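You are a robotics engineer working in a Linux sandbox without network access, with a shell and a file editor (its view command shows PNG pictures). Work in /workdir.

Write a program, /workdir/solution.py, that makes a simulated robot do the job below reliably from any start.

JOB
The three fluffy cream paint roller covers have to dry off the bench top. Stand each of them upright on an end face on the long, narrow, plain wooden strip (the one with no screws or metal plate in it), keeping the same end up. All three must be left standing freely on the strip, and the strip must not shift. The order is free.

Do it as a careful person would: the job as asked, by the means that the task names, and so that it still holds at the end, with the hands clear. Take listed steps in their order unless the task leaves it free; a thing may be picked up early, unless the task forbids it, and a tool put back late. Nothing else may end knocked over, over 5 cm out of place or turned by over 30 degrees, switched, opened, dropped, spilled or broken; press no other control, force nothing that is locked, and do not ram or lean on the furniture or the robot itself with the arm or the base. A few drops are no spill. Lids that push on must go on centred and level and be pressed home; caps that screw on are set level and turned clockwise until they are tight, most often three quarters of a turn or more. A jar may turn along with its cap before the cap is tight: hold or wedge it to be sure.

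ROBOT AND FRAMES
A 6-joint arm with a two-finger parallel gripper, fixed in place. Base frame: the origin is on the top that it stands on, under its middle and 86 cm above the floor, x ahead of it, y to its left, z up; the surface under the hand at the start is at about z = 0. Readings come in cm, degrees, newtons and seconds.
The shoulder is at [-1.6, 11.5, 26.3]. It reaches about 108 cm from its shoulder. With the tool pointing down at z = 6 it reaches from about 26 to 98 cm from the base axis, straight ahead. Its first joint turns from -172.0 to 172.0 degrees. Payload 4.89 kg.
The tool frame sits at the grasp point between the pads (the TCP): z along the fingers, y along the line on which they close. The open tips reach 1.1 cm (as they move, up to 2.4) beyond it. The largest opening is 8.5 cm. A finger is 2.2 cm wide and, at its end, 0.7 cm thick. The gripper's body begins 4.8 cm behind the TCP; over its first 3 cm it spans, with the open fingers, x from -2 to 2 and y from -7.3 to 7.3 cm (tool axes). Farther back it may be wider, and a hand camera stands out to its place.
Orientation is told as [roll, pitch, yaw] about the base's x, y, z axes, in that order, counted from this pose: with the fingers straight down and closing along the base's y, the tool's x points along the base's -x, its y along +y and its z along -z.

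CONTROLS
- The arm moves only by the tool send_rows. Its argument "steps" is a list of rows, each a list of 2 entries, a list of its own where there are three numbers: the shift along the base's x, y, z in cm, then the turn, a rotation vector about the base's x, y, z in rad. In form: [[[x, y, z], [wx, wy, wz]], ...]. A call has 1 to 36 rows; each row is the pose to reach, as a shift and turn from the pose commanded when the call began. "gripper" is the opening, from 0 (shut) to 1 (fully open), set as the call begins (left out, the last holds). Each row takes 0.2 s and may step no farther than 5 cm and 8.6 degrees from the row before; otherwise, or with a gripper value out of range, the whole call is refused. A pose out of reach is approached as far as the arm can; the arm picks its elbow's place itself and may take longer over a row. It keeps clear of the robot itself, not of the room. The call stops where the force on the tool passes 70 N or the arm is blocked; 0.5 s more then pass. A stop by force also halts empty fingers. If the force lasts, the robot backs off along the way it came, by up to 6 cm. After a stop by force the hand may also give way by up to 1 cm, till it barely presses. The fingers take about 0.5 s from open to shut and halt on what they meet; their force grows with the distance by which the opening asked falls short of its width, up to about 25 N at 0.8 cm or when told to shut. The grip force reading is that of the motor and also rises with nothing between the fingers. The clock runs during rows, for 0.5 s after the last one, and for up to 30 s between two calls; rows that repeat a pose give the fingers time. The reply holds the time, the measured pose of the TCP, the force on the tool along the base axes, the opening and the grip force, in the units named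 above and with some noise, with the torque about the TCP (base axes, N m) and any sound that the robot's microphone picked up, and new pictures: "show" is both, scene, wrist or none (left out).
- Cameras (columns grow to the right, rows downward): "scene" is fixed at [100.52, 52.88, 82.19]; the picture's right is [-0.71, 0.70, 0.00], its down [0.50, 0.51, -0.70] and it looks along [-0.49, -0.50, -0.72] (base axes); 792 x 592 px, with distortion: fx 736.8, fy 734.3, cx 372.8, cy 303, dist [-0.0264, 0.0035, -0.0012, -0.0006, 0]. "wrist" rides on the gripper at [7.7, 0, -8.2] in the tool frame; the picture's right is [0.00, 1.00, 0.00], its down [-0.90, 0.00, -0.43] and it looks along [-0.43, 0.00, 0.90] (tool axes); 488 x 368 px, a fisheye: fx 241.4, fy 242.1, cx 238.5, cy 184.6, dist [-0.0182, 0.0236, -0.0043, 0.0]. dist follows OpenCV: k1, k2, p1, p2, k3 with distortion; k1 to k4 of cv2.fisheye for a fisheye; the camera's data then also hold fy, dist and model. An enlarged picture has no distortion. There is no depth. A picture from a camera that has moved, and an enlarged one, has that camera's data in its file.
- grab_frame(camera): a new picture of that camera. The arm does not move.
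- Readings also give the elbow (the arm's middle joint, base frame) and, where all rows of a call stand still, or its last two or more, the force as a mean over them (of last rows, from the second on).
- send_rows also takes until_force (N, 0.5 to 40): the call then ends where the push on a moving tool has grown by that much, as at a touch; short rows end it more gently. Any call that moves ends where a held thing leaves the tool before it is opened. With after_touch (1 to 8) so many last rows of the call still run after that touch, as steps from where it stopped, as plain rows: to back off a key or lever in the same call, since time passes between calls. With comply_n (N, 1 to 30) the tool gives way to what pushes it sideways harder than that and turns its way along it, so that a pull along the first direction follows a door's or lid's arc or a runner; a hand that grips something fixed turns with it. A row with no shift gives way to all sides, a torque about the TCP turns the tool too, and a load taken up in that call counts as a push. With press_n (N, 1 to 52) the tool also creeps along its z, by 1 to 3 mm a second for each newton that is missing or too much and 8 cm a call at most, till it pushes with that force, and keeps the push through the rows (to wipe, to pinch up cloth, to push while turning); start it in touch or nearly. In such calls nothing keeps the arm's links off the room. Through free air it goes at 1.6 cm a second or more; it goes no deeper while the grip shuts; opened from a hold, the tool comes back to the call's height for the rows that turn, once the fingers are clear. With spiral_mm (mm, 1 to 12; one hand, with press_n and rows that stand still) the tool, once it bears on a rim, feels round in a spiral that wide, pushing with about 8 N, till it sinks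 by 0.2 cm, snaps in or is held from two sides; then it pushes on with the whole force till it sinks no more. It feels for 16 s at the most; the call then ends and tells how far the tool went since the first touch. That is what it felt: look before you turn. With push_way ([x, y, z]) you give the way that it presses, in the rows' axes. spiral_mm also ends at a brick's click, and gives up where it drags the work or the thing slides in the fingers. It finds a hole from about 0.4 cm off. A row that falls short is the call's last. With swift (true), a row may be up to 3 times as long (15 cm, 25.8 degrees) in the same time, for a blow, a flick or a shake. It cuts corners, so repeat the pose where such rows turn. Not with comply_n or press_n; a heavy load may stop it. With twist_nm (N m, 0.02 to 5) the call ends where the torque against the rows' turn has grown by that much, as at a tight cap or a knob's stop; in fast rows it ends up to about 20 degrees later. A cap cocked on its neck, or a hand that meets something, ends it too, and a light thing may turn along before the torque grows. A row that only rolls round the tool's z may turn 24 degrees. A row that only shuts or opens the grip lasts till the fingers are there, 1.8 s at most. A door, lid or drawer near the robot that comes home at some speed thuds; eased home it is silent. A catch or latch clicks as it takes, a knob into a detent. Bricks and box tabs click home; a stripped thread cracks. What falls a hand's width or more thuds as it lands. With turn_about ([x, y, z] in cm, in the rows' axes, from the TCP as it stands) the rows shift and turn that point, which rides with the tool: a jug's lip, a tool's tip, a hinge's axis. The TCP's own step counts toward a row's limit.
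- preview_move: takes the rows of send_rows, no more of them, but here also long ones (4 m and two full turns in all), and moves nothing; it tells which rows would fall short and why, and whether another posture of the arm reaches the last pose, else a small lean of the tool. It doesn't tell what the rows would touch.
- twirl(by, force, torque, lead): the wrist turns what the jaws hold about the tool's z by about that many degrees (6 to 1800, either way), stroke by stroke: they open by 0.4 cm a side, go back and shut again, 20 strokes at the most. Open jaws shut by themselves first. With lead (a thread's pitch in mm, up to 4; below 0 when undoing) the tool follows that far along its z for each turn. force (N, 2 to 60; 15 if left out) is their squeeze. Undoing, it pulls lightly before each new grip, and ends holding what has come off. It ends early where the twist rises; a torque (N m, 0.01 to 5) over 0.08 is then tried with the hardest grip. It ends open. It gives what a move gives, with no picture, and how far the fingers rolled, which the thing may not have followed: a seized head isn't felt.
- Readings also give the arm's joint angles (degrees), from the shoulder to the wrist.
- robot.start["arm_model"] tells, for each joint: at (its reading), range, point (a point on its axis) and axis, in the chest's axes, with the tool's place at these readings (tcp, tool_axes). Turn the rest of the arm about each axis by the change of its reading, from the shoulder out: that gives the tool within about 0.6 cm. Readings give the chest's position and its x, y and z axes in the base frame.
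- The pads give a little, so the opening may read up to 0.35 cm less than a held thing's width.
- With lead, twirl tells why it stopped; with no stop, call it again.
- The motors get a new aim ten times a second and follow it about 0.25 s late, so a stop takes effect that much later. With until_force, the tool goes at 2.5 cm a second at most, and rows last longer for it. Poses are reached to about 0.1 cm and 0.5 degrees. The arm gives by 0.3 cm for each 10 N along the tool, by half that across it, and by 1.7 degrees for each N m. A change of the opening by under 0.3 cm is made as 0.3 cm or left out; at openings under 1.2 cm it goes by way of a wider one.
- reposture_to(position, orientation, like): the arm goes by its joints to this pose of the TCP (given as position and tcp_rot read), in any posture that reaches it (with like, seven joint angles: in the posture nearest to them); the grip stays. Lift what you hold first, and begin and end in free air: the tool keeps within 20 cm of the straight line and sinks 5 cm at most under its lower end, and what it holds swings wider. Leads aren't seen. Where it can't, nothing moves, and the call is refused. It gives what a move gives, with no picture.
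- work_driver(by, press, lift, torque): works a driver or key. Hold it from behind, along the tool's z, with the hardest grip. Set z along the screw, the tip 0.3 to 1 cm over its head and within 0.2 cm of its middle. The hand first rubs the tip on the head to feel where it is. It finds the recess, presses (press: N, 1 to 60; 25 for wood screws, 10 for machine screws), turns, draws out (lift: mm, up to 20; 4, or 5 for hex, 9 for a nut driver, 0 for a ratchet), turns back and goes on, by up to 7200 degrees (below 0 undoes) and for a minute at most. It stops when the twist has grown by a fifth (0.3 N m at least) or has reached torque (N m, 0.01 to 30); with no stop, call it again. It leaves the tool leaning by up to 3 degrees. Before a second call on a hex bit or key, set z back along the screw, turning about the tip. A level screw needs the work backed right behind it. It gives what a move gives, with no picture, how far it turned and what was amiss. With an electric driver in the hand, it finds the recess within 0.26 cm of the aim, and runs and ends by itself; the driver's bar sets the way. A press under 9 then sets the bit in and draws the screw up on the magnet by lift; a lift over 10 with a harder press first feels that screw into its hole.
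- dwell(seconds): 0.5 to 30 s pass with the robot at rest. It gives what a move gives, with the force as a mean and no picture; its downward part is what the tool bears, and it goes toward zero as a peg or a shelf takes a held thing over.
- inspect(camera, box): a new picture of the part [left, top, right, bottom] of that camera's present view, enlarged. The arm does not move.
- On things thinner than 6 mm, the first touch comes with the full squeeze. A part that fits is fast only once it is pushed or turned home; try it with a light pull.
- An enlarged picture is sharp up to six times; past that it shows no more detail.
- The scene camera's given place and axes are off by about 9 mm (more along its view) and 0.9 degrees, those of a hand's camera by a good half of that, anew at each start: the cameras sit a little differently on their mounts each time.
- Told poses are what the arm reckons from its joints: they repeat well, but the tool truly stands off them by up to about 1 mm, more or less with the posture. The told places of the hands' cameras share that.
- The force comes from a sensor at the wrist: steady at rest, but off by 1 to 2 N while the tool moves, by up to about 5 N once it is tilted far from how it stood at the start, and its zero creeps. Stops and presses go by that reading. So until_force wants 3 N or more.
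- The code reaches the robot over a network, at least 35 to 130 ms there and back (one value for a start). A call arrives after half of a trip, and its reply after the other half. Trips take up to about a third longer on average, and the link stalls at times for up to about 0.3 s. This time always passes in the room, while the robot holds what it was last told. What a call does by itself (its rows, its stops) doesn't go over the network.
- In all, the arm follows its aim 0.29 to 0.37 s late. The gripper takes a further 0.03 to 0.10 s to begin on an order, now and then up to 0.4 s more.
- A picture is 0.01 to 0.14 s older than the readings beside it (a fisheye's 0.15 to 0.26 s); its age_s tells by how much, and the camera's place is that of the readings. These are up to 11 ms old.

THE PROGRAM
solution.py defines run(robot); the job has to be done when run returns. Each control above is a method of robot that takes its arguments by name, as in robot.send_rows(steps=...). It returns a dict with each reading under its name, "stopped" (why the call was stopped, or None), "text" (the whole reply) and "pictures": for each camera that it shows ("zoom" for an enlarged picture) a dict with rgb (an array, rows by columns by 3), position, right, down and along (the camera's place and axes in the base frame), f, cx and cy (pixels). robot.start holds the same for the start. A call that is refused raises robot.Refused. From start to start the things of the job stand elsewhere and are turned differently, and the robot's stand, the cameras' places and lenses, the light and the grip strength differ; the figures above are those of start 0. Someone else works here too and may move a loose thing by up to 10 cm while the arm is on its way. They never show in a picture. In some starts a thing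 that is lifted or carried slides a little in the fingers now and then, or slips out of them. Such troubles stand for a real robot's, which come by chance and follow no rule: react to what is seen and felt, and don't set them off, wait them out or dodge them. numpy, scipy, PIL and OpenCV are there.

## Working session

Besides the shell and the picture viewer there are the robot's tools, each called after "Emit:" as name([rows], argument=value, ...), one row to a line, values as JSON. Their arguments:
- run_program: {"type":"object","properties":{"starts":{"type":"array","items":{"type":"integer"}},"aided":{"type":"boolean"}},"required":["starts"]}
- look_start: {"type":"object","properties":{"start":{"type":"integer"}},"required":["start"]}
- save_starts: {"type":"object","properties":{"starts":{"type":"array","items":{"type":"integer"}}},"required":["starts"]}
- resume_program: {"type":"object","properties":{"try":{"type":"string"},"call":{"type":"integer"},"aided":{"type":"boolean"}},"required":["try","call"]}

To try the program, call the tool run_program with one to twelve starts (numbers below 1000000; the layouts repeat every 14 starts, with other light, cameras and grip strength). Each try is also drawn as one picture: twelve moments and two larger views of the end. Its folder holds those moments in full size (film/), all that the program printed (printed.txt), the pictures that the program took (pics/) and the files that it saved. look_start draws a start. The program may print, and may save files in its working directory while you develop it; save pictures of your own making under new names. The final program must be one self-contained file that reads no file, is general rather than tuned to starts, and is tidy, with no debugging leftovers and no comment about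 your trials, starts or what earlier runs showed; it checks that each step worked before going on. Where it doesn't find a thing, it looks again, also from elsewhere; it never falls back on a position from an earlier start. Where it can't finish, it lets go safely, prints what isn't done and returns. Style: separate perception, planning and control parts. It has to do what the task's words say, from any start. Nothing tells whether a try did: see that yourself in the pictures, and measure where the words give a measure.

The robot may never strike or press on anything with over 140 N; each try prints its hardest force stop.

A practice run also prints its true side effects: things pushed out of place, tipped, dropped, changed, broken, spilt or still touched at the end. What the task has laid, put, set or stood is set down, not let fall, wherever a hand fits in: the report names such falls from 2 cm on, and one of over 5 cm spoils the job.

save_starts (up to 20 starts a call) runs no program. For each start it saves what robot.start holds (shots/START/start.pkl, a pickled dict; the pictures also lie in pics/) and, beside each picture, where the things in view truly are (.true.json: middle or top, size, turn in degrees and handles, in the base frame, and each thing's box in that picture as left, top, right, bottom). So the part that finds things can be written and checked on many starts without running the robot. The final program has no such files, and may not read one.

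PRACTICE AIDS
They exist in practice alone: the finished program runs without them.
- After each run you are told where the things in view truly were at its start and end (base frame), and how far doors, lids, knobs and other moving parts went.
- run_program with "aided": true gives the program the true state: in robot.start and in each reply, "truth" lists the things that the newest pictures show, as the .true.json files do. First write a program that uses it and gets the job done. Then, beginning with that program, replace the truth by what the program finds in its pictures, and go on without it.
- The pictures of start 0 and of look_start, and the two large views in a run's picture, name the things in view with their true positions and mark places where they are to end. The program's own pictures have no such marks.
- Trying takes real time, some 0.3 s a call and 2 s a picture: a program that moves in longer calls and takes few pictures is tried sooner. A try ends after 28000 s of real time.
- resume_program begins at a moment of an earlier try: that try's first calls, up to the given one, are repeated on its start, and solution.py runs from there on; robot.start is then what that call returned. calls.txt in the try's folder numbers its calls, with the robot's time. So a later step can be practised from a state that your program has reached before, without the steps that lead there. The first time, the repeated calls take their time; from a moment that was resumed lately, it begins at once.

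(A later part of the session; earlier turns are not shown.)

```bash
cd /workdir; ls -la . dev runs; cat dev/p0_head.py
```

```text
.:
total 5252
drwxr-xr-x  7 agent agent    4096 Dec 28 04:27 .
drwxr-xr-x 22 root  root     4096 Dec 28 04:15 ..
drwxr-xr-x  2 agent agent    4096 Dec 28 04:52 dev
-rw-r--r--  1 agent agent 1097463 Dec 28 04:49 m_a.png
-rw-r--r--  1 agent agent 1437128 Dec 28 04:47 m_b.png
-rw-r--r--  1 agent agent 2795788 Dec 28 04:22 m_c.png
-rw-r--r--  1 agent agent     740 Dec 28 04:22 ov.py
drwxr-xr-x  2 agent agent    4096 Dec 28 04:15 pics
drwxr-xr-x 26 agent agent    4096 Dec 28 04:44 runs
drwxr-xr-x 22 agent agent    4096 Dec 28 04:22 shots
-rw-r--r--  1 agent agent    8607 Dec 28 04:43 solution.py
drwxr-xr-x  3 agent agent    4096 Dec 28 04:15 start0

dev:
total 96
drwxr-xr-x 2 agent agent  4096 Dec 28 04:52 .
drwxr-xr-x 7 agent agent  4096 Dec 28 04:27 ..
-rw-r--r-- 1 agent agent  8015 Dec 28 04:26 aided1.py
-rw-r--r-- 1 agent agent  8563 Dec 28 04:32 aided2.py
-rw-r--r-- 1 agent agent  8607 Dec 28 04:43 aided3.py
-rw-r--r-- 1 agent agent  1332 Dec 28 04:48 col.py
-rw-r--r-- 1 agent agent   954 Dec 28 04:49 col2.py
-rw-r--r-- 1 agent agent   747 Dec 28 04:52 harness.py
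-rw-r--r-- 1 agent agent  2339 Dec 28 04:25 kin0.py
-rw-r--r-- 1 agent agent  6601 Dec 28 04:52 p0_head.py
-rw-r--r-- 1 agent agent 17715 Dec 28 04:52 p1_perc.py
-rw-r--r-- 1 agent agent   397 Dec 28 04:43 summ.py
-rw-r--r-- 1 agent agent   826 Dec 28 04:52 t_search.py
-rw-r--r-- 1 agent agent   569 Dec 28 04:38 tr.py

runs:
total 104
drwxr-xr-x 26 agent agent 4096 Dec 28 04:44 .
drwxr-xr-x  7 agent agent 4096 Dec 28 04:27 ..
drwxr-xr-x  4 agent agent 4096 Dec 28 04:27 002_start0
drwxr-xr-x  4 agent agent 4096 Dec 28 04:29 002_start8
drwxr-xr-x  4 agent agent 4096 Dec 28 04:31 003_start8
drwxr-xr-x  4 agent agent 4096 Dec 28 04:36 004_start1
drwxr-xr-x  4 agent agent 4096 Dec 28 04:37 004_start10
drwxr-xr-x  4 agent agent 4096 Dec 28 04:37 004_start11
drwxr-xr-x  4 agent agent 4096 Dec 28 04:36 004_start12
drwxr-xr-x  4 agent agent 4096 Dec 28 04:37 004_start13
drwxr-xr-x  4 agent agent 4096 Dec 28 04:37 004_start2
drwxr-xr-x  4 agent agent 4096 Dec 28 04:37 004_start20
drwxr-xr-x  4 agent agent 4096 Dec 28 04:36 004_start3
drwxr-xr-x  4 agent agent 4096 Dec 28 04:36 004_start4
drwxr-xr-x  4 agent agent 4096 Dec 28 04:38 004_start5
drwxr-xr-x  4 agent agent 4096 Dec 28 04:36 004_start7
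drwxr-xr-x  4 agent agent 4096 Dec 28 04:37 004_start9
drwxr-xr-x  4 agent agent 4096 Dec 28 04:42 005_start12
drwxr-xr-x  4 agent agent 4096 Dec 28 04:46 006_start1
drwxr-xr-x  4 agent agent 4096 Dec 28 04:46 006_start12
drwxr-xr-x  4 agent agent 4096 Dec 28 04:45 006_start14
drwxr-xr-x  4 agent agent 4096 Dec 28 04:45 006_start15
drwxr-xr-x  4 agent agent 4096 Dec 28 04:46 006_start16
drwxr-xr-x  4 agent agent 4096 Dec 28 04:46 006_start17
drwxr-xr-x  4 agent agent 4096 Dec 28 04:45 006_start18
drwxr-xr-x  4 agent agent 4096 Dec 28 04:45 006_start5
"""Stand three paint roller covers upright on the long plain wooden strip.

Perception fits outlines of the covers and the strip to the pictures and corrects both cameras'
mounts on the way. Planning chooses order, grasps and places with a model of the whole arm.
Control carries each cover low and in short steps, watching how it sits in the fingers.

Lengths are in cm and angles in degrees. A tool pose is [x, y, z, heading, lean]: the fingers
close along a level line across the heading and lean from straight down toward the heading.
"""
import itertools
from dataclasses import dataclass

import cv2
import numpy as np
from scipy.ndimage import map_coordinates
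from scipy.spatial.transform import Rotation

COVER_COUNT = 3
COVER_RADIUS, COVER_HEIGHT = 3.0, 23.0
STRIP_LENGTH, STRIP_WIDTH, STRIP_HEIGHT = 60.0, 7.0, 2.0

UP = np.array([0.0, 0.0, 1.0])
TOOL_DOWN = np.diag([-1.0, 1.0, -1.0])


# ------------------------------------------------------------------------------------ geometry

def unit(vectors):
    return vectors / np.maximum(np.linalg.norm(vectors, axis=-1, keepdims=True), 1e-9)


def wrap(angle, period=360.0):
    return (angle + period / 2) % period - period / 2


def level(heading):
    """The level unit vector with this heading."""
    return np.array([np.cos(np.radians(heading)), np.sin(np.radians(heading)), 0.0])


def gap(a, b):
    """The distance of two points as seen from above."""
    return float(np.hypot(a[0] - b[0], a[1] - b[1]))


def tool_axes(poses):
    """The tool's axes, as columns, for each of the poses."""
    poses = np.atleast_2d(poses)
    turns = Rotation.from_euler("yz", np.c_[-poses[:, 4], poses[:, 3]], degrees=True)
    return turns.as_matrix() @ TOOL_DOWN


def measured_axes(reading):
    return Rotation.from_euler("xyz", reading["tcp_rot"], degrees=True).as_matrix() @ TOOL_DOWN


@dataclass
class Strip:
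    x: float
    y: float
    heading: float

    @property
    def vector(self):
        return np.array([self.x, self.y, self.heading])

    def point(self, along, across=0.0):
        """A point of the top face, counted from its middle."""
        return (np.array([self.x, self.y, STRIP_HEIGHT])
                + np.multiply.outer(along, level(self.heading))
                + np.multiply.outer(across, level(self.heading + 90)))

    def local(self, points):
        """How far points lie along and across the strip from its middle."""
        offset = np.asarray(points)[..., :2] - [self.x, self.y]
        return offset @ level(self.heading)[:2], offset @ level(self.heading + 90)[:2]

    def outside(self, points):
        """How far points lie outside the strip's rim; below zero over the strip."""
        along, across = self.local(points)
        over = np.stack([abs(along) - STRIP_LENGTH / 2, abs(across) - STRIP_WIDTH / 2])
        return np.linalg.norm(np.maximum(over, 0), axis=0) + np.minimum(over.max(axis=0), 0)

    def ground(self, points):
        """The height of what a cover would stand on at these points."""
        return np.where(self.outside(points) < 0, STRIP_HEIGHT, 0.0)

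    def differs(self, other):
        """How far the ends of the two strips are apart, at most."""
        turn = np.radians(abs(wrap(self.heading - other.heading, 180)))
        return gap(self.vector, other.vector) + turn * STRIP_LENGTH / 2


class Arm:
    """Closed-form posture of the arm, and spheres that enclose it and the hand."""

    UPPER_ARM, FOREARM, SIDE_OFFSET, WRIST, TOOL = 42.5, 39.2, 13.3, 10.0, 24.2
    HAND = np.array(
        [(0, side * y, z, radius) for side in (1, -1) for y, z, radius in
         ((4.6, 0.4, 1.2), (4.6, -1.4, 1.2), (5.5, -3.2, 1.7), (5.4, -5.8, 2.2), (4.0, -8.3, 2.2))]
        + [(0, 0, -7.2, 2.4), (0, 0, -11, 4.2), (0, 0, -14.5, 4.2), (0, 0, -18, 4.4),
           (0, 0, -22, 4.3), (0, 0, -26, 4.8), (8.3, 0, -9.4, 2.4), (5.5, 0, -11.2, 1.3),
           (-4.8, 0, -9.5, 3.0)])

    def __init__(self, start):
        first_joint = np.array(start["arm_model"]["point"][0]) @ np.array(start["chest axes"])
        self.shoulder = np.array(start["chest position"]) + first_joint

    def bearing(self, point):
        return np.degrees(np.arctan2(point[1] - self.shoulder[1], point[0] - self.shoulder[0]))

    def posture(self, poses):
        """For each pose: whether it is reached, the elbow's bend, and spheres [x, y, z, radius]."""
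        poses = np.atleast_2d(poses)
        axes = tool_axes(poses)
        fingers = axes[:, :, 2]
        wrist = poses[:, :3] - self.TOOL * fingers
        offset = wrist - self.shoulder
        radius = np.hypot(offset[:, 0], offset[:, 1])
        pan = (np.arctan2(offset[:, 1], offset[:, 0])
               - np.arcsin(self.SIDE_OFFSET / np.maximum(radius, self.SIDE_OFFSET)))
        ahead = np.c_[np.cos(pan), np.sin(pan), np.zeros_like(pan)]
        left = np.cross(UP, ahead)
        inward = unit(np.cross(left, fingers))
        reach = offset + self.WRIST * inward - self.SIDE_OFFSET * left
        bend = np.arccos(np.clip(((reach ** 2).sum(1) - self.UPPER_ARM ** 2 - self.FOREARM ** 2)
                                 / (2 * self.UPPER_ARM * self.FOREARM), -1, 1))
        stoop = (np.arctan2((reach * ahead).sum(1), reach[:, 2])
                 - np.arctan2(self.FOREARM * np.sin(bend),
                              self.UPPER_ARM + self.FOREARM * np.cos(bend)))
        elbow = self.shoulder + self.UPPER_ARM * (np.sin(stoop)[:, None] * ahead
                                                  + np.cos(stoop)[:, None] * UP)
        knuckle = self.shoulder + reach
        bend = np.degrees(bend)
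        reached = ((radius > 17) & (abs(np.degrees(pan)) < 165) & (bend > 14) & (bend < 158)
                   & (abs((fingers * left).sum(1)) < 0.8)
                   & ((inward * axes[:, :, 0]).sum(1) > np.cos(np.radians(165))))
        links = ((self.shoulder + 13.8 * left, elbow + 13.8 * left, 5.6, 12),
                 (elbow + 16 * left, elbow, 6.3, 5),
                 (elbow + 0.7 * left, knuckle + 0.7 * left, 4.3, 12),
                 (knuckle - 2.5 * left, knuckle + self.SIDE_OFFSET * left, 4.7, 5),
                 (knuckle + self.SIDE_OFFSET * left + 2.5 * inward, wrist, 4.7, 5))
        centres = [np.linspace(a, b, count, axis=1) for a, b, _, count in links]
        centres.append(poses[:, None, :3] + np.einsum("nij,sj->nsi", axes, self.HAND[:, :3]))
        radii = np.concatenate([[size] * count for _, _, size, count in links] + [self.HAND[:, 3]])
        centres = np.concatenate(centres, axis=1)
        return reached, bend, np.dstack([centres, np.broadcast_to(radii, centres.shape[:2])])
```

```bash
cd /workdir; cat dev/p1_perc.py
```

```text
# ---------------------------------------------------------------------------------- perception

OUTLINE_STEPS = np.linspace(-0.94, 0.94, 18)
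MOUNT_SPREAD = {"scene": np.array([0.7, 0.7, 1.2, 0.9, 0.9, 0.9]),
                "wrist": np.array([0.4, 0.4, 0.6, 0.5, 0.5, 0.5])}


class Camera:
    """What is learnt of a camera: its mount's error and the bench's colour as it sees it."""

    def __init__(self, name):
        self.name = name
        self.error = np.zeros(6)
        self.bench = None


class View:
    """One picture with its lens, its colour channels and what the robot hides in it."""

    def __init__(self, camera, picture, reading, spheres):
        self.camera, self.picture, self.spheres = camera, picture, spheres
        self.tcp, self.tool = np.array(reading["position"]), measured_axes(reading)
        self.opening = reading["opening"]
        self.axes = np.array([picture["right"], picture["down"], picture["along"]], float)
        rgb = picture["rgb"].astype(np.float32) + 4
        self.light = cv2.GaussianBlur(rgb.mean(axis=2), (0, 0), 0.6)
        red, green, blue = cv2.split(np.log(cv2.GaussianBlur(rgb, (0, 0), 1.0)))
        self.yellow = green - blue
        self.hue = 0.3 * self.yellow - 0.7 * (red - green)
        self._cream = None

    @property
    def cream(self):
        """From 0 to 1, how much each pixel has the covers' colour, judged against the bench's."""
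        if self._cream is None:
            hue, yellow = self.hue - self.camera.bench[0], self.yellow - self.camera.bench[1]
            self._cream = (np.clip((hue - 0.018) / 0.024, 0, 1) * np.clip((0.13 - hue) / 0.03, 0, 1)
                           * np.clip((0.12 - abs(yellow + 0.06)) / 0.04, 0, 1)
                           * np.clip((self.light - 40) / 20, 0, 1))
        return self._cream

    @property
    def eye(self):
        return np.asarray(self.picture["position"]) + self.camera.error[:3] @ self.axes

    def project(self, points):
        """The pixels of points, and whether they are within the picture."""
        picture = self.picture
        turn = Rotation.from_rotvec(self.camera.error[3:], degrees=True).as_matrix()
        x, y, z = np.moveaxis((points - self.eye) @ (turn @ self.axes).T, -1, 0)
        k = picture["dist"]
        off_axis = np.maximum(np.hypot(x, y), 1e-9)
        angle = np.arctan2(off_axis, z)
        if picture["model"] == "fisheye":
            scale = angle * np.polyval([k[3], k[2], k[1], k[0], 1], angle ** 2) / off_axis
            x, y = x * scale, y * scale
        else:
            x, y = x / np.maximum(z, 1), y / np.maximum(z, 1)
            r2 = x * x + y * y
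            scale = np.polyval([k[4], k[1], k[0], 1], r2)
            x, y = (x * scale + 2 * k[2] * x * y + k[3] * (r2 + 2 * x * x),
                    y * scale + 2 * k[3] * x * y + k[2] * (r2 + 2 * y * y))
        u, v = picture["f"] * x + picture["cx"], picture["fy"] * y + picture["cy"]
        rows, columns = self.light.shape
        within = (angle < 0.98) & (u > 3) & (u < columns - 4) & (v > 3) & (v < rows - 4)
        return np.stack([u, v], axis=-1), within

    def hidden(self, points):
        """Whether the hand or the arm is in front of these points."""
        if self.camera.name == "wrist":
            eye, local = (self.eye - self.tcp) @ self.tool, (points - self.tcp) @ self.tool
            hidden = np.zeros(points.shape[:-1], bool)
            for face in (1.3, -1.3):
                share = (eye[0] - face) / np.maximum(eye[0] - local[..., 0], 1e-6)
                _, y, z = np.moveaxis(eye + share[..., None] * (local - eye), -1, 0)
                finger = (abs(y) > self.opening / 2 - 0.1) & (abs(y) < 8.5) & (z < 2.5)
                hidden |= (share < 1) & (finger | (z < -5.2))
            return hidden
        rays, centres = points - self.eye, self.spheres[:, :3] - self.eye
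        depth = unit(rays) @ centres.T
        hit = (centres ** 2).sum(1) - depth ** 2 < (self.spheres[:, 3] + 0.4) ** 2
        return (hit & (depth < np.linalg.norm(rays, axis=-1)[..., None] + 1)).any(axis=-1)

    @staticmethod
    def sample(image, pixels):
        return map_coordinates(image, [pixels[..., 1], pixels[..., 0]], order=1, mode="nearest")

    def trace(self, outline):
        """Pixels, outward normals and visibility of an outline of shape (..., 4, steps, 3)."""
        pixels, within = self.project(outline)
        normals = unit(np.gradient(pixels, axis=-2))[..., ::-1] * [1, -1]
        inner, _ = self.project(0.9 * outline + 0.1 * outline.mean(axis=(-2, -3), keepdims=True))
        normals *= np.sign((normals * (pixels - inner)).sum(-1, keepdims=True))
        return pixels, normals, within & ~self.hidden(outline)

    def learn_bench(self, strip):
        """Take the bench's colour from around the strip, unless it is known."""
        if self.camera.bench is None:
            along, across = np.meshgrid(np.arange(-34.0, 35), [-9.0, -8, -7, 7, 8, 9])
            points = strip.point(along, across) * [1, 1, 0]
            pixels, within = self.project(points)
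            pixels = pixels[within & ~self.hidden(points)]
            if len(pixels) > 100:
                self.camera.bench = np.median([self.sample(self.hue, pixels),
                                               self.sample(self.yellow, pixels)], axis=1)


def cover_outlines(eye, centres, axes, half_width=COVER_RADIUS):
    """The two flanks and two rim arcs that bound covers as seen from eye.

    The columns of axes are a cover's wide way, the way it is squeezed, and its length.
    """
    scale = np.array([COVER_RADIUS, half_width, COVER_HEIGHT / 2])
    local = np.einsum("nij,ni->nj", axes, eye - centres) / scale
    facing = np.arctan2(local[:, 1:2], local[:, :1])
    half = np.arccos(1 / np.maximum(np.hypot(local[:, :1], local[:, 1:2]), 1))
    flat = np.zeros((len(centres), len(OUTLINE_STEPS)))
    angles = [facing + side * half + flat for side in (1, -1)]
    heights = [flat + OUTLINE_STEPS] * 2
    for end in (1, -1):
        face_seen = local[:, 2:] * end > 1
        angles.append(np.where(face_seen, facing + np.pi + (np.pi - half) * OUTLINE_STEPS,
                               facing + half * OUTLINE_STEPS))
        heights.append(flat + end)
    angles, heights = np.stack(angles, axis=1), np.stack(heights, axis=1)
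    points = np.stack([np.cos(angles), np.sin(angles), heights], axis=-1) * scale
    return centres[:, None, None] + np.einsum("nij,npkj->npki", axes, points)


def standing_outlines(eye, feet):
    feet = np.atleast_2d(feet)
    return cover_outlines(eye, feet + COVER_HEIGHT / 2 * UP, np.tile(np.eye(3), (len(feet), 1, 1)))


def strip_outline(strip):
    """The rim of the strip's top face: two long sides and two ends."""
    ones = np.ones_like(OUTLINE_STEPS)
    along = np.array([OUTLINE_STEPS, OUTLINE_STEPS, ones, -ones]) * STRIP_LENGTH / 2
    across = np.array([ones, -ones, 0.8 * OUTLINE_STEPS, 0.8 * OUTLINE_STEPS]) * STRIP_WIDTH / 2
    return strip.point(along, across)


def cover_evidence(view, outlines, slack):
    """For each outline, the shares of it that the picture bears out and that it contradicts."""
    pixels, normals, visible = view.trace(outlines)
    reach = slack * view.picture["f"] / np.linalg.norm(outlines - view.eye, axis=-1, keepdims=True)
    inside = view.sample(view.cream, pixels - np.maximum(reach, 2) * normals)
    outside = view.sample(view.cream, pixels + np.maximum(reach, 2) * normals)
    return (np.mean(visible * inside * (1 - outside), axis=(-1, -2)),
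            np.mean(visible * (1 - inside), axis=(-1, -2)))


@dataclass
class Edges:
    """Edge points found along an outline. Shown marks where one ought to have been found."""
    pixels: np.ndarray
    normals: np.ndarray
    found: np.ndarray
    shown: np.ndarray


def find_edges(view, outline, reach, is_strip):
    """Look for the thing's edge within reach pixels of each point of the outline."""
    pixels, normals, shown = view.trace(outline)
    offsets = np.arange(-reach - 2.5, reach + 2.6, 0.5)
    lines = pixels[..., None, :] + offsets[:, None] * normals[..., None, :]
    light, hue, yellow, cream = (view.sample(image, lines)
                                 for image in (view.light, view.hue, view.yellow, view.cream))

    def fall(profile, span=1):
        size = len(offsets)
        return profile[..., 5 - span:size - 5 - span] - profile[..., 5 + span:size - 5 + span]

    darkening = fall(light) / light.mean(axis=-1, keepdims=True)
    if is_strip:
        woody = (hue < view.camera.bench[0] + 0.025) & (yellow > view.camera.bench[1] - 0.13)
        foot, _ = view.project(outline - STRIP_HEIGHT * UP)
        shown &= woody.all(axis=-1) & (((foot - pixels) * normals).sum(-1) < 0.7)
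        strength = np.maximum(darkening, 0) / 0.02
    else:
        contrast = np.sqrt((darkening / 0.05) ** 2 + (fall(hue) / 0.007) ** 2
                           + (fall(yellow) / 0.02) ** 2)
        strength = contrast * np.clip(2 * fall(cream, 5) - 0.4, 0, 1) / 0.7
        shown &= cream.mean(axis=-1) < 0.9
    best = np.clip(strength.argmax(axis=-1), 1, strength.shape[-1] - 2)[..., None]
    before, peak, after = (np.take_along_axis(strength, best + k, -1)[..., 0] for k in (-1, 0, 1))
    fraction = 0.5 * (before - after) / np.minimum(before - 2 * peak + after, -1e-6)
    shift = offsets[5:-5][best[..., 0]] + 0.5 * np.clip(fraction, -1, 1)
    found = shown & (peak > 1) & (peak >= np.maximum(before, after))
    return Edges(pixels + shift[..., None] * normals, normals, found, shown)


@dataclass
class Fit:
    values: np.ndarray
    spread: np.ndarray
    matched: np.ndarray
    shown: np.ndarray

    @property
    def support(self):
        return self.matched.sum() / max(self.shown.sum(), 1)


def fit_outlines(model, guess, spread, reaches, first=None, prior=None):
    """Adjust values until the outlines of model(values) lie on the pictures' edges.

    The model yields (view, outline, is_strip). The values are held near prior by their spread.
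    First may give the outlines along which the edges are sought in the first round.
    """
    values = np.array(guess, float)
    prior = values.copy() if prior is None else prior
    spread = np.asarray(spread, float)
    for reach in reaches:
        edges = [find_edges(view, outline, reach, is_strip)
                 for view, outline, is_strip in first or list(model(values))]

        def misses(trial):
            return [((view.project(outline)[0] - edge.pixels) * edge.normals).sum(-1)[edge.found]
                    for (view, outline, _), edge in zip(model(trial), edges)]

        base = np.concatenate(misses(values))
        slopes = np.array([np.concatenate(misses(values + step)) - base
                           for step in 0.01 * np.eye(len(values))]).T / 0.01
        change = np.zeros_like(values)
        for tolerance in (50.0 if first else reach, 0.5 * reach, 0.3 * reach, 0.3 * reach):
            weights = 1 / (1 + ((base + slopes @ change) / tolerance) ** 2) / 1.5
            normal = (slopes.T * weights) @ slopes + np.diag(spread ** -2)
            change = -np.linalg.solve(normal, (slopes.T * weights) @ base
                                      + (values - prior) / spread ** 2)
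        values, first = values + change, None
    return Fit(values, np.sqrt(np.diag(np.linalg.inv(normal))),
               np.array([(abs(miss) < 1.8).sum() for miss in misses(values)]),
               np.array([edge.shown.sum() for edge in edges]))


def fit_strip(views, strip, reaches=(6, 3, 2)):
    def model(values):
        return [(view, strip_outline(Strip(*values)), True) for view in views]
    return fit_outlines(model, strip.vector, [2, 2, 3], reaches)


def fit_cover(views, foot):
    def model(values):
        return [(view, standing_outlines(view.eye, [*values, foot[2]])[0], False) for view in views]
    return fit_outlines(model, foot[:2], [2, 2], (8, 4, 3))


def search_strip(view, middle=(0.0, 0.0), half_size=125.0, headings=np.arange(-90, 90, 2.0)):
    """The best match of a wood-coloured bar of the strip's size, lighter than its surroundings."""
    cell = 0.5
    ticks = np.arange(-half_size, half_size + 0.1, cell)
    plane = np.dstack([*np.meshgrid(ticks + middle[0], ticks + middle[1]),
                       np.full((len(ticks),) * 2, STRIP_HEIGHT)])
    pixels, within = view.project(plane)
    channels = cv2.GaussianBlur(np.dstack([np.log(view.light), view.hue, view.yellow]), (0, 0), 0.8)
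    flat = cv2.remap(channels, pixels.astype(np.float32), None, cv2.INTER_LINEAR)
    flat *= (within & (flat[..., 2] > 0.07) & (flat[..., 1] < 0.02))[..., None]
    length, width, pivot = int(STRIP_LENGTH / cell), int(STRIP_WIDTH / cell), (len(ticks) - 1) / 2

    def rim(image, axis, side, distance, span, sight):
        change = np.roll(image, side, axis) - np.roll(image, -side, axis)
        edge = (np.clip(change[..., 0] / 0.12, -0.3, 1)
                * ((abs(change[..., 1]) < 0.035) & (abs(change[..., 2]) < 0.12)))
        edge = cv2.blur(edge, (span, 1) if axis == 0 else (1, span))
        faces = sight[1 - axis] * side > 0
        return np.max([np.roll(edge, -side * (distance + extra), axis)
                       for extra in range(-1, 6 if faces else 2)], axis=0)

    best_score, best = 0.0, None
    for heading in headings:
        turn = cv2.getRotationMatrix2D((pivot, pivot), float(heading), 1)
        image = cv2.warpAffine(flat, turn, flat.shape[:2], flags=cv2.INTER_NEAREST)
        sight = -turn[:, :2] @ view.axes[2, :2]
        sides = [rim(image, 0, side, width // 2, length, sight) for side in (1, -1)]
        ends = [rim(image, 1, side, length // 2, width - 3, sight) for side in (1, -1)]
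        score = 0.4 * np.minimum(*sides) + 0.2 * sum(sides) + 0.1 * sum(ends)
        row, column = np.unravel_index(cv2.blur(score, (3, 3)).argmax(), score.shape)
        if score[row, column] > best_score:
            x, y = (cv2.invertAffineTransform(turn) @ [column, row, 1] - pivot) * cell + middle
            best_score, best = float(score[row, column]), Strip(x, y, float(heading))
    return best, best_score


def search_covers(views, strip, known=()):
    """Upright covers besides the known ones, best first, as (foot, score)."""
    x, y = np.meshgrid(np.arange(-125.0, 125), np.arange(-125.0, 125))
    feet = np.c_[x.ravel(), y.ravel(), np.zeros(x.size)]
    feet = feet[(np.hypot(x, y).ravel() < 125) & (np.hypot(x, y).ravel() > 15)]
    feet[:, 2] = strip.ground(feet)
    likely = np.zeros(len(feet), bool)
    for view in views:
        pixels, within = view.project(feet[:, None] + np.outer([2, 7, 12, 17, 21], UP))
        likely |= (view.sample(view.cream, pixels) * within).sum(axis=1) > 2.5
    feet = feet[likely]
    if not len(feet):
        return []
    scores = np.zeros(len(feet))
    for view in views:
        agree, contradict = cover_evidence(view, standing_outlines(view.eye, feet), 0.9)
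        scores += agree - contradict
    found = []
    while len(found) + len(known) < COVER_COUNT:
        for foot in [*known, *(foot for foot, _ in found)]:
            scores[np.hypot(*(feet - foot)[:, :2].T) < 1.8 * COVER_RADIUS] = -1
        best = scores.argmax()
        if scores[best] < 0.2:
            break
        found.append((feet[best].copy(), float(scores[best])))
    return found


def calibrate(views, strip):
    """Correct the cameras' mounts so that all views agree. Returns the strip, or None."""
    cameras = list({view.camera.name: view.camera for view in views}.values())
    sightings, feet = [], []
    for view in views:
        near, _ = search_strip(view, (strip.x, strip.y), 42.0, strip.heading + np.arange(-6, 7, 2))
        fit = fit_strip([view], near or strip)
        if fit.support > 0.6 and fit.matched.sum() >= 12:
            seen = Strip(*fit.values)
            sightings.append((view, None, strip_outline(seen)))
        for foot, _ in search_covers([view], strip):
            fit = fit_cover([view], foot)
            if fit.support > 0.6 and fit.matched.sum() >= 25:
                foot[:2] = fit.values
                if all(gap(foot, other) > 4 for other in feet):
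                    feet.append(foot)
                index = int(np.argmin([gap(foot, other) for other in feet]))
                sightings.append((view, index, standing_outlines(view.eye, foot)[0]))
    mounts = 6 * len(cameras)

    def model(values):
        for k, camera in enumerate(cameras):
            camera.error = values[6 * k:6 * k + 6].copy()
        places = values[mounts + 3:].reshape(-1, 2)
        return [(view, strip_outline(Strip(*values[mounts:mounts + 3])), True) if index is None else
                (view, standing_outlines(view.eye, [*places[index], feet[index][2]])[0], False)
                for view, index, _ in sightings]

    guess = np.concatenate([camera.error for camera in cameras] + [strip.vector]
                           + [foot[:2] for foot in feet])
    spread = np.concatenate([MOUNT_SPREAD[camera.name] for camera in cameras]
                            + [np.full(len(guess) - mounts, 10.0)])
    prior = np.r_[np.zeros(mounts), guess[mounts:]]
    while sum(index is None and view.camera.name == "wrist" for view, index, _ in sightings) >= 2:
        model(guess)
        first = [(view, outline, index is None) for view, index, outline in sightings]
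        fit = fit_outlines(model, guess, spread, (3, 4, 3, 2), first, prior)
        shares = fit.matched / np.maximum(fit.shown, 1)
        if shares.min() > 0.55:
            model(fit.values)
            calibrate.last = (fit, sightings, feet)
            return Strip(*fit.values[mounts:mounts + 3])
        del sightings[shares.argmin()]
    model(guess)
    return None
```

```bash
cd /workdir; cat dev/harness.py dev/t_search.py dev/tr.py; cat dev/aided3.py
```

```text
import pickle,glob,time,sys,numpy as np,cv2
np.set_printoptions(precision=2,suppress=True,linewidth=200)
def load(*parts):
    ns={'__name__':'solution_dev'}
    import types; m=types.ModuleType('solution_dev'); sys.modules['solution_dev']=m
    exec(compile(''.join(open('/workdir/dev/'+p).read() for p in parts),'sol','exec'),m.__dict__); return m
def truth(r):
    th=r.get('truth') or []
    return [np.array(t['centre'])-[0,0,11.5] for t in th if t['name']=='roller cover'],next((np.array([*t['centre'][:2],t['yaw']]) for t in th if t['name']=='filler strip'),None)
def mkview(S,arm,cams,r,name):
    pose=np.array([*r['position'],r['tcp_rot'][2],-r['tcp_rot'][1]])
    return S.View(cams[name],r['pictures'][name],r,arm.posture(pose)[2][0])
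from harness import *
import json,os
S=load('p0_head.py','p1_perc.py')
for s in sorted(int(x) for x in os.listdir('../shots')):
    r=pickle.load(open(f'../shots/{s}/start.pkl','rb')); f=f'../shots/{s}/pics/000_scene.true.json'
    if os.path.exists(f): r['truth']=json.load(open(f))['things']
    cov,st=truth(r); arm=S.Arm(r); cams={n:S.Camera(n) for n in('scene','wrist')}
    v=mkview(S,arm,cams,r,'scene'); t=time.time(); b,sc=S.search_strip(v); t=time.time()-t
    v.learn_bench(b); fit=S.fit_strip([v],b); t2=time.time(); cs=S.search_covers([v],b); t2=time.time()-t2
    e=(fit.values-st) if st is not None else fit.values
    if st is not None: e[2]=S.wrap(e[2],180)
    print(s,'strip %.2f'%sc,e,fit.matched,fit.shown,'%.1fs %.1fs'%(t,t2),[(round(min([S.gap(f,c) for c in cov] or [-1]),1),round(k,2)) for f,k in cs])
import pickle,sys,numpy as np
def show(d,a=0,b=999):
    L=pickle.load(open(d+'/log.pkl','rb'))
    for i,(t,r) in list(enumerate(L))[a:b]:
        tr=[(*t_['centre'],t_['tilt']) for t_ in (r.get('truth') or []) if t_['name']=='roller cover']
        extra=[l for l in r['text'].split('\n') if 'sound' in l or 'hear' in l or 'microphone' in l]
        print(i,t,r.get('t'),r.get('position'),'op',r.get('opening'),r.get('gripper_force'),(r.get('stopped') or '')[:70],extra or '',str(tr).replace(' ',''))
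if __name__=='__main__': show(sys.argv[1],*map(int,sys.argv[2:]))
import pickle
import numpy as np
from scipy.spatial.transform import Rotation

UP = np.array([0.0, 0.0, 1.0])
COVER_RADIUS, COVER_HEIGHT = 3.0, 23.0
TOOL_DOWN = np.diag([-1.0, 1.0, -1.0])
HAND = np.array(
    [(0, s * y, z, r) for s in (1, -1) for y, z, r in
     ((4.6, 0.4, 1.2), (4.6, -1.4, 1.2), (5.5, -3.2, 1.7), (5.4, -5.8, 2.2), (4.0, -8.3, 2.2))]
    + [(0, 0, -7.2, 2.4), (0, 0, -11, 4.2), (0, 0, -14.5, 4.2), (0, 0, -18, 4.4), (0, 0, -22, 4.3),
       (0, 0, -26, 4.8), (8.3, 0, -9.4, 2.4), (5.5, 0, -11.2, 1.3), (-4.8, 0, -9.5, 3.0)])
def unit(v): return v/np.linalg.norm(v,axis=-1,keepdims=True)
def wrap(a): return (a+180)%360-180
def tool_axes(poses):
    poses=np.atleast_2d(poses)
    return Rotation.from_euler('yz',np.c_[-poses[:,4],poses[:,3]],degrees=True).as_matrix()@TOOL_DOWN
SH=np.array([6,0,26.3])
def solve(poses):
    R=tool_axes(poses); z=R[:,:,2]; p=poses[:,:3]
    W=p-24.2*z; d=W-SH; r=np.hypot(d[:,0],d[:,1])
    q1=np.arctan2(d[:,1],d[:,0])-np.arcsin(np.minimum(13.3/r,1)); u=np.c_[np.cos(q1),np.sin(q1),0*q1]; n=np.cross(UP,u)
    a5=unit(np.cross(n,z)); V=W+10*a5-13.3*n-SH; D=np.linalg.norm(V,axis=1)
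    q3=np.arccos(np.clip((D*D-42.5**2-39.2**2)/(2*42.5*39.2),-1,1))
    q2=np.arctan2((V*u).sum(1),V[:,2])-np.arctan2(39.2*np.sin(q3),42.5+39.2*np.cos(q3))
    E=SH+42.5*(np.sin(q2)[:,None]*u+np.cos(q2)[:,None]*UP); V=V+SH
    q6=np.arctan2((np.cross(a5,R[:,:,0])*z).sum(1),(a5*R[:,:,0]).sum(1)); q5=np.arccos((z*n).sum(1))
    q=np.degrees(np.c_[q1,q2,q3,q5,q6])
    ok=(r>17)&(q[:,2]>16)&(q[:,2]<158)&(abs(q[:,3]-90)<55)&(abs(q[:,4])<168)
    C=[];Rr=[]
    for a,b,rad,k in((SH+13.8*n,E+13.8*n,5.6,12),(E+16*n,E,6.3,5),(E+.7*n,V+.7*n,4.3,12),(V-2.5*n,V+13.3*n,4.7,5),(V+13.3*n+2.5*a5,W,4.7,5)):
        C.append(a[:,None]+(b-a)[:,None]*np.linspace(0,1,k)[:,None]); Rr+= [rad]*k
    C.append(p[:,None]+np.einsum('nij,sj->nsi',R,HAND[:,:3])); Rr+=list(HAND[:,3])
    return ok,q,np.concatenate(C,1),np.array(Rr)
def clearance(C,Rr,covers):
    out=np.full(len(C),50.)
    for c in covers:
        h=np.maximum(np.hypot(C[...,0]-c[0],C[...,1]-c[1])-3,0); v=np.maximum(C[...,2]-c[2]-23,0)
        out=np.minimum(out,(np.hypot(h,v)-Rr).min(1))
    return out
def dense(way):
    out=[way[0]]
    for a,b in zip(way,way[1:]):
        k=int(max(np.linalg.norm((b-a)[:3])/1.5,abs(b-a)[3:].max()/5))+1
        out+=[a+(b-a)*(i+1)/k for i in range(k)]
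    return np.array(out)
def margin(way,covers,held=False):
    P=dense(way); ok,q,C,Rr=solve(P)
    if not ok.all(): return -9
    m=clearance(C,Rr,covers).min()
    if held:
        for c in covers: m=min(m,np.hypot(P[:,0]-c[0],P[:,1]-c[1]).min()-6)
    return m
def back(pose,z):
    p=pose.copy(); a=tool_axes(pose)[0,:,2]; p[:3]+=a*(z-p[2])/a[2]; return p
def bearing(p): return np.degrees(np.arctan2(p[1]-SH[1],p[0]-SH[0]))
def grasps(c,others):
    out=[]
    for t in(0,15,25,35,40,45,50,55,60):
        for h in range(-90,91,15):
            g=np.array([c[0],c[1],c[2]+23-3.2,bearing(c)+h,t],float)
            m=min(margin([back(g,30),g,g+[0,0,4,0,0]],others),5)
            if m>1.2: out.append((t*.15+abs(h)*.02+2*(5-m)+.3*max(0,28-solve(g[None])[1][0,2]),g))
    return sorted(out,key=lambda x:x[0])
def transfers(c,others,strip):
    e=np.array([np.cos(np.radians(strip[2])),np.sin(np.radians(strip[2]))]); out=[]
    for cost,g in grasps(c,others)[:3]:
        for s in(-22,-15,-8,0,8,15,22):
            xy=strip[:2]+s*e
            if any(np.hypot(*(o[:2]-xy))<13 for o in others if o[2]>1): continue
            h0=bearing(xy); h=h0+(strip[2]-h0+90)%180-90
            p=np.array([*xy,2+23-3.2,h,g[4]])
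            up=np.array([0,0,2,0,0]); lift=g.copy(); lift[2]=p[2]+2
            m=min(margin([lift,p+up,p],others,True),margin([p,back(p,32)],others),5)
            if m>1.5: out.append((cost+2*(5-m)+.1*np.hypot(*(xy-c[:2])),g,p))
    return sorted(out,key=lambda x:x[0])
def plan(todo,done,strip):
    if not todo: return []
    for i in sorted(range(len(todo)),key=lambda i:-np.hypot(*todo[i][:2])):
        rest=todo[:i]+todo[i+1:]
        for cost,g,p in transfers(todo[i],rest+done,strip)[:3]:
            tail=plan(rest,done+[np.array([p[0],p[1],2.])],strip)
            if tail is not None: return [(todo[i],g,p)]+tail
    return None

class Ctl:
    def __init__(s,robot):
        s.robot=robot; s.last=robot.start; s.log=[('start',robot.start)]; s.pose=s.read()
    def read(s,near=0):
        r=s.last['tcp_rot']; return np.array([*s.last['position'],near+wrap(r[2]-near),-r[1]])
    def note(s,tag,r):
        r=dict(r); s.log.append((tag,r))
        if 'position' in r: s.last=r
        print(tag,r.get('t'),r.get('position'),r.get('tcp_rot'),'F',r.get('wrist_force'),r.get('ft_torque'),'op',r.get('opening'),r.get('gripper_force'),'STOP',r.get('stopped'))
        if r.get('stopped') or 'sound' in r['text']: print('    TEXT',r['text'].replace('\n',' | '))
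        if r.get('truth'):
            th=r['truth']['things'] if isinstance(r['truth'],dict) else r['truth']
            print('      ',[(t['centre'],t['tilt'],t['yaw']) for t in th if t['name'] in('roller cover','filler strip')])
        return r
    def move(s,tag,way,v=15,w=30,hold=2,**kw):
        way=[s.pose]+list(way)
        T=np.r_[0,np.cumsum([max(np.linalg.norm((b-a)[:3])/v,np.linalg.norm((b-a)[3:])/w,1e-3) for a,b in zip(way,way[1:])])]
        n=int(np.ceil(T[-1]/.2))+2; k=np.arange(n)+.5; sp=np.minimum(1,np.minimum(k,n-k)/2.); t=np.cumsum(sp)/sp.sum()*T[-1]
        P=np.array([np.interp(t,T,c) for c in np.array(way).T]).T
        P=np.vstack([P]+[P[-1:]]*hold)
        for i in range(0,len(P),28):
            Q=P[i:i+28]; R=Rotation.from_euler('xyz',s.last['tcp_rot'],degrees=True).as_matrix()@TOOL_DOWN
            rv=Rotation.from_matrix(tool_axes(Q)@R.T).as_rotvec()
            rows=[[list(map(float,q[:3]-s.last['position'])),list(map(float,x))] for q,x in zip(Q,rv)]
            k2=dict(kw)
            if i+28<len(P): k2.pop('show',None)
            r=s.note(tag,s.robot.send_rows(steps=rows,**k2)); s.pose=s.read(Q[-1,3])
            if r['stopped']: break
        return r
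    def grip(s,tag,g,n=4,**kw):
        return s.note(tag,s.robot.send_rows(steps=[[[0,0,0],[0,0,0]]]*n,gripper=g,**kw))
def things(r):
    th=r['truth']['things'] if isinstance(r['truth'],dict) else r['truth']
    cov=[np.array([*t['centre'][:2],t['centre'][2]-11.5]) for t in th if t['name']=='roller cover']
    st=[np.array([*t['centre'][:2],t['yaw']]) for t in th if t['name']=='filler strip']
    return cov,(st[0] if st else None)
def run(robot):
    c=Ctl(robot)
    import io,contextlib
    with open('trace.txt','w') as f, contextlib.redirect_stdout(f):
        try: job(c,robot)
        finally: pickle.dump(c.log,open('log.pkl','wb'))

def job(c,robot):
    def latest():
        for t,r in c.log[::-1]:
            if r.get('truth'):
                cov,st=things(r)
                if len(cov)==3 and st is not None: return cov,st
        return None,None
    cov,strip=latest()
    p=c.pose.copy(); p[2]=40; c.move('rise',[p],show='both')
    cov,strip=latest()
    if cov is None: return
    h0=bearing(strip); h=h0+(strip[2]-h0+90)%180-90
    for dh in(-90,0,90):
        p=np.array([strip[0],strip[1],40,h+dh,0]); p[:2]-=7.7*tool_axes(p)[0,:2,0]
        if dh==0: p[:2]-=8*unit(strip[:2])
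        r=c.move('survey',[p],show='both' if dh==0 else 'wrist')
    for k in range(6):
        cov,strip=latest()
        todo=[x for x in cov if x[2]<1 and x[2]>-1]; done=[x for x in cov if x[2]>1]
        if not todo: break
        pl=plan(todo,done,strip)
        if not pl: break
        cv,g,p=pl[0]
        hv=back(g,30); a=c.pose.copy(); a[2]=max(a[2],33); b=back(g,33)
        r=c.move('hover',[a,b,hv],show='both')
        cov,_=latest()
        if min(np.hypot(*(x-cv)[:2]) for x in cov)>.3: print('MOVED'); continue
        r=c.move('down',[g],v=7,show='both')
        cov,_=latest()
        if min(np.hypot(*(x-cv)[:2]) for x in cov)>.5: print('MOVED2'); c.move('retreat',[hv],v=7,show='both'); continue
        c.grip('close',0.0,n=1); c.note('settle',robot.dwell(seconds=1))
        lift=g.copy(); lift[2]=p[2]+2.5
        r=c.move('lift',[lift],v=5,show='both')
        if not r['stopped']: r=c.move('carry',[p+[0,0,2.5,0,0]],v=10,w=20,show='both')
        if not r['stopped']: r=c.move('set',[p-[0,0,.6,0,0]],v=1.5,until_force=4,hold=0)
        else: print('LOST'); c.note('dwell',robot.dwell(seconds=2)); c.note('scene',robot.grab_frame(camera='scene'))
        c.grip('open',1.0)
        r=c.move('retreat',[back(c.pose,32)],v=7,show='both')
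    p=c.pose.copy(); p[2]=40; c.move('rise',[p],show='both')
```

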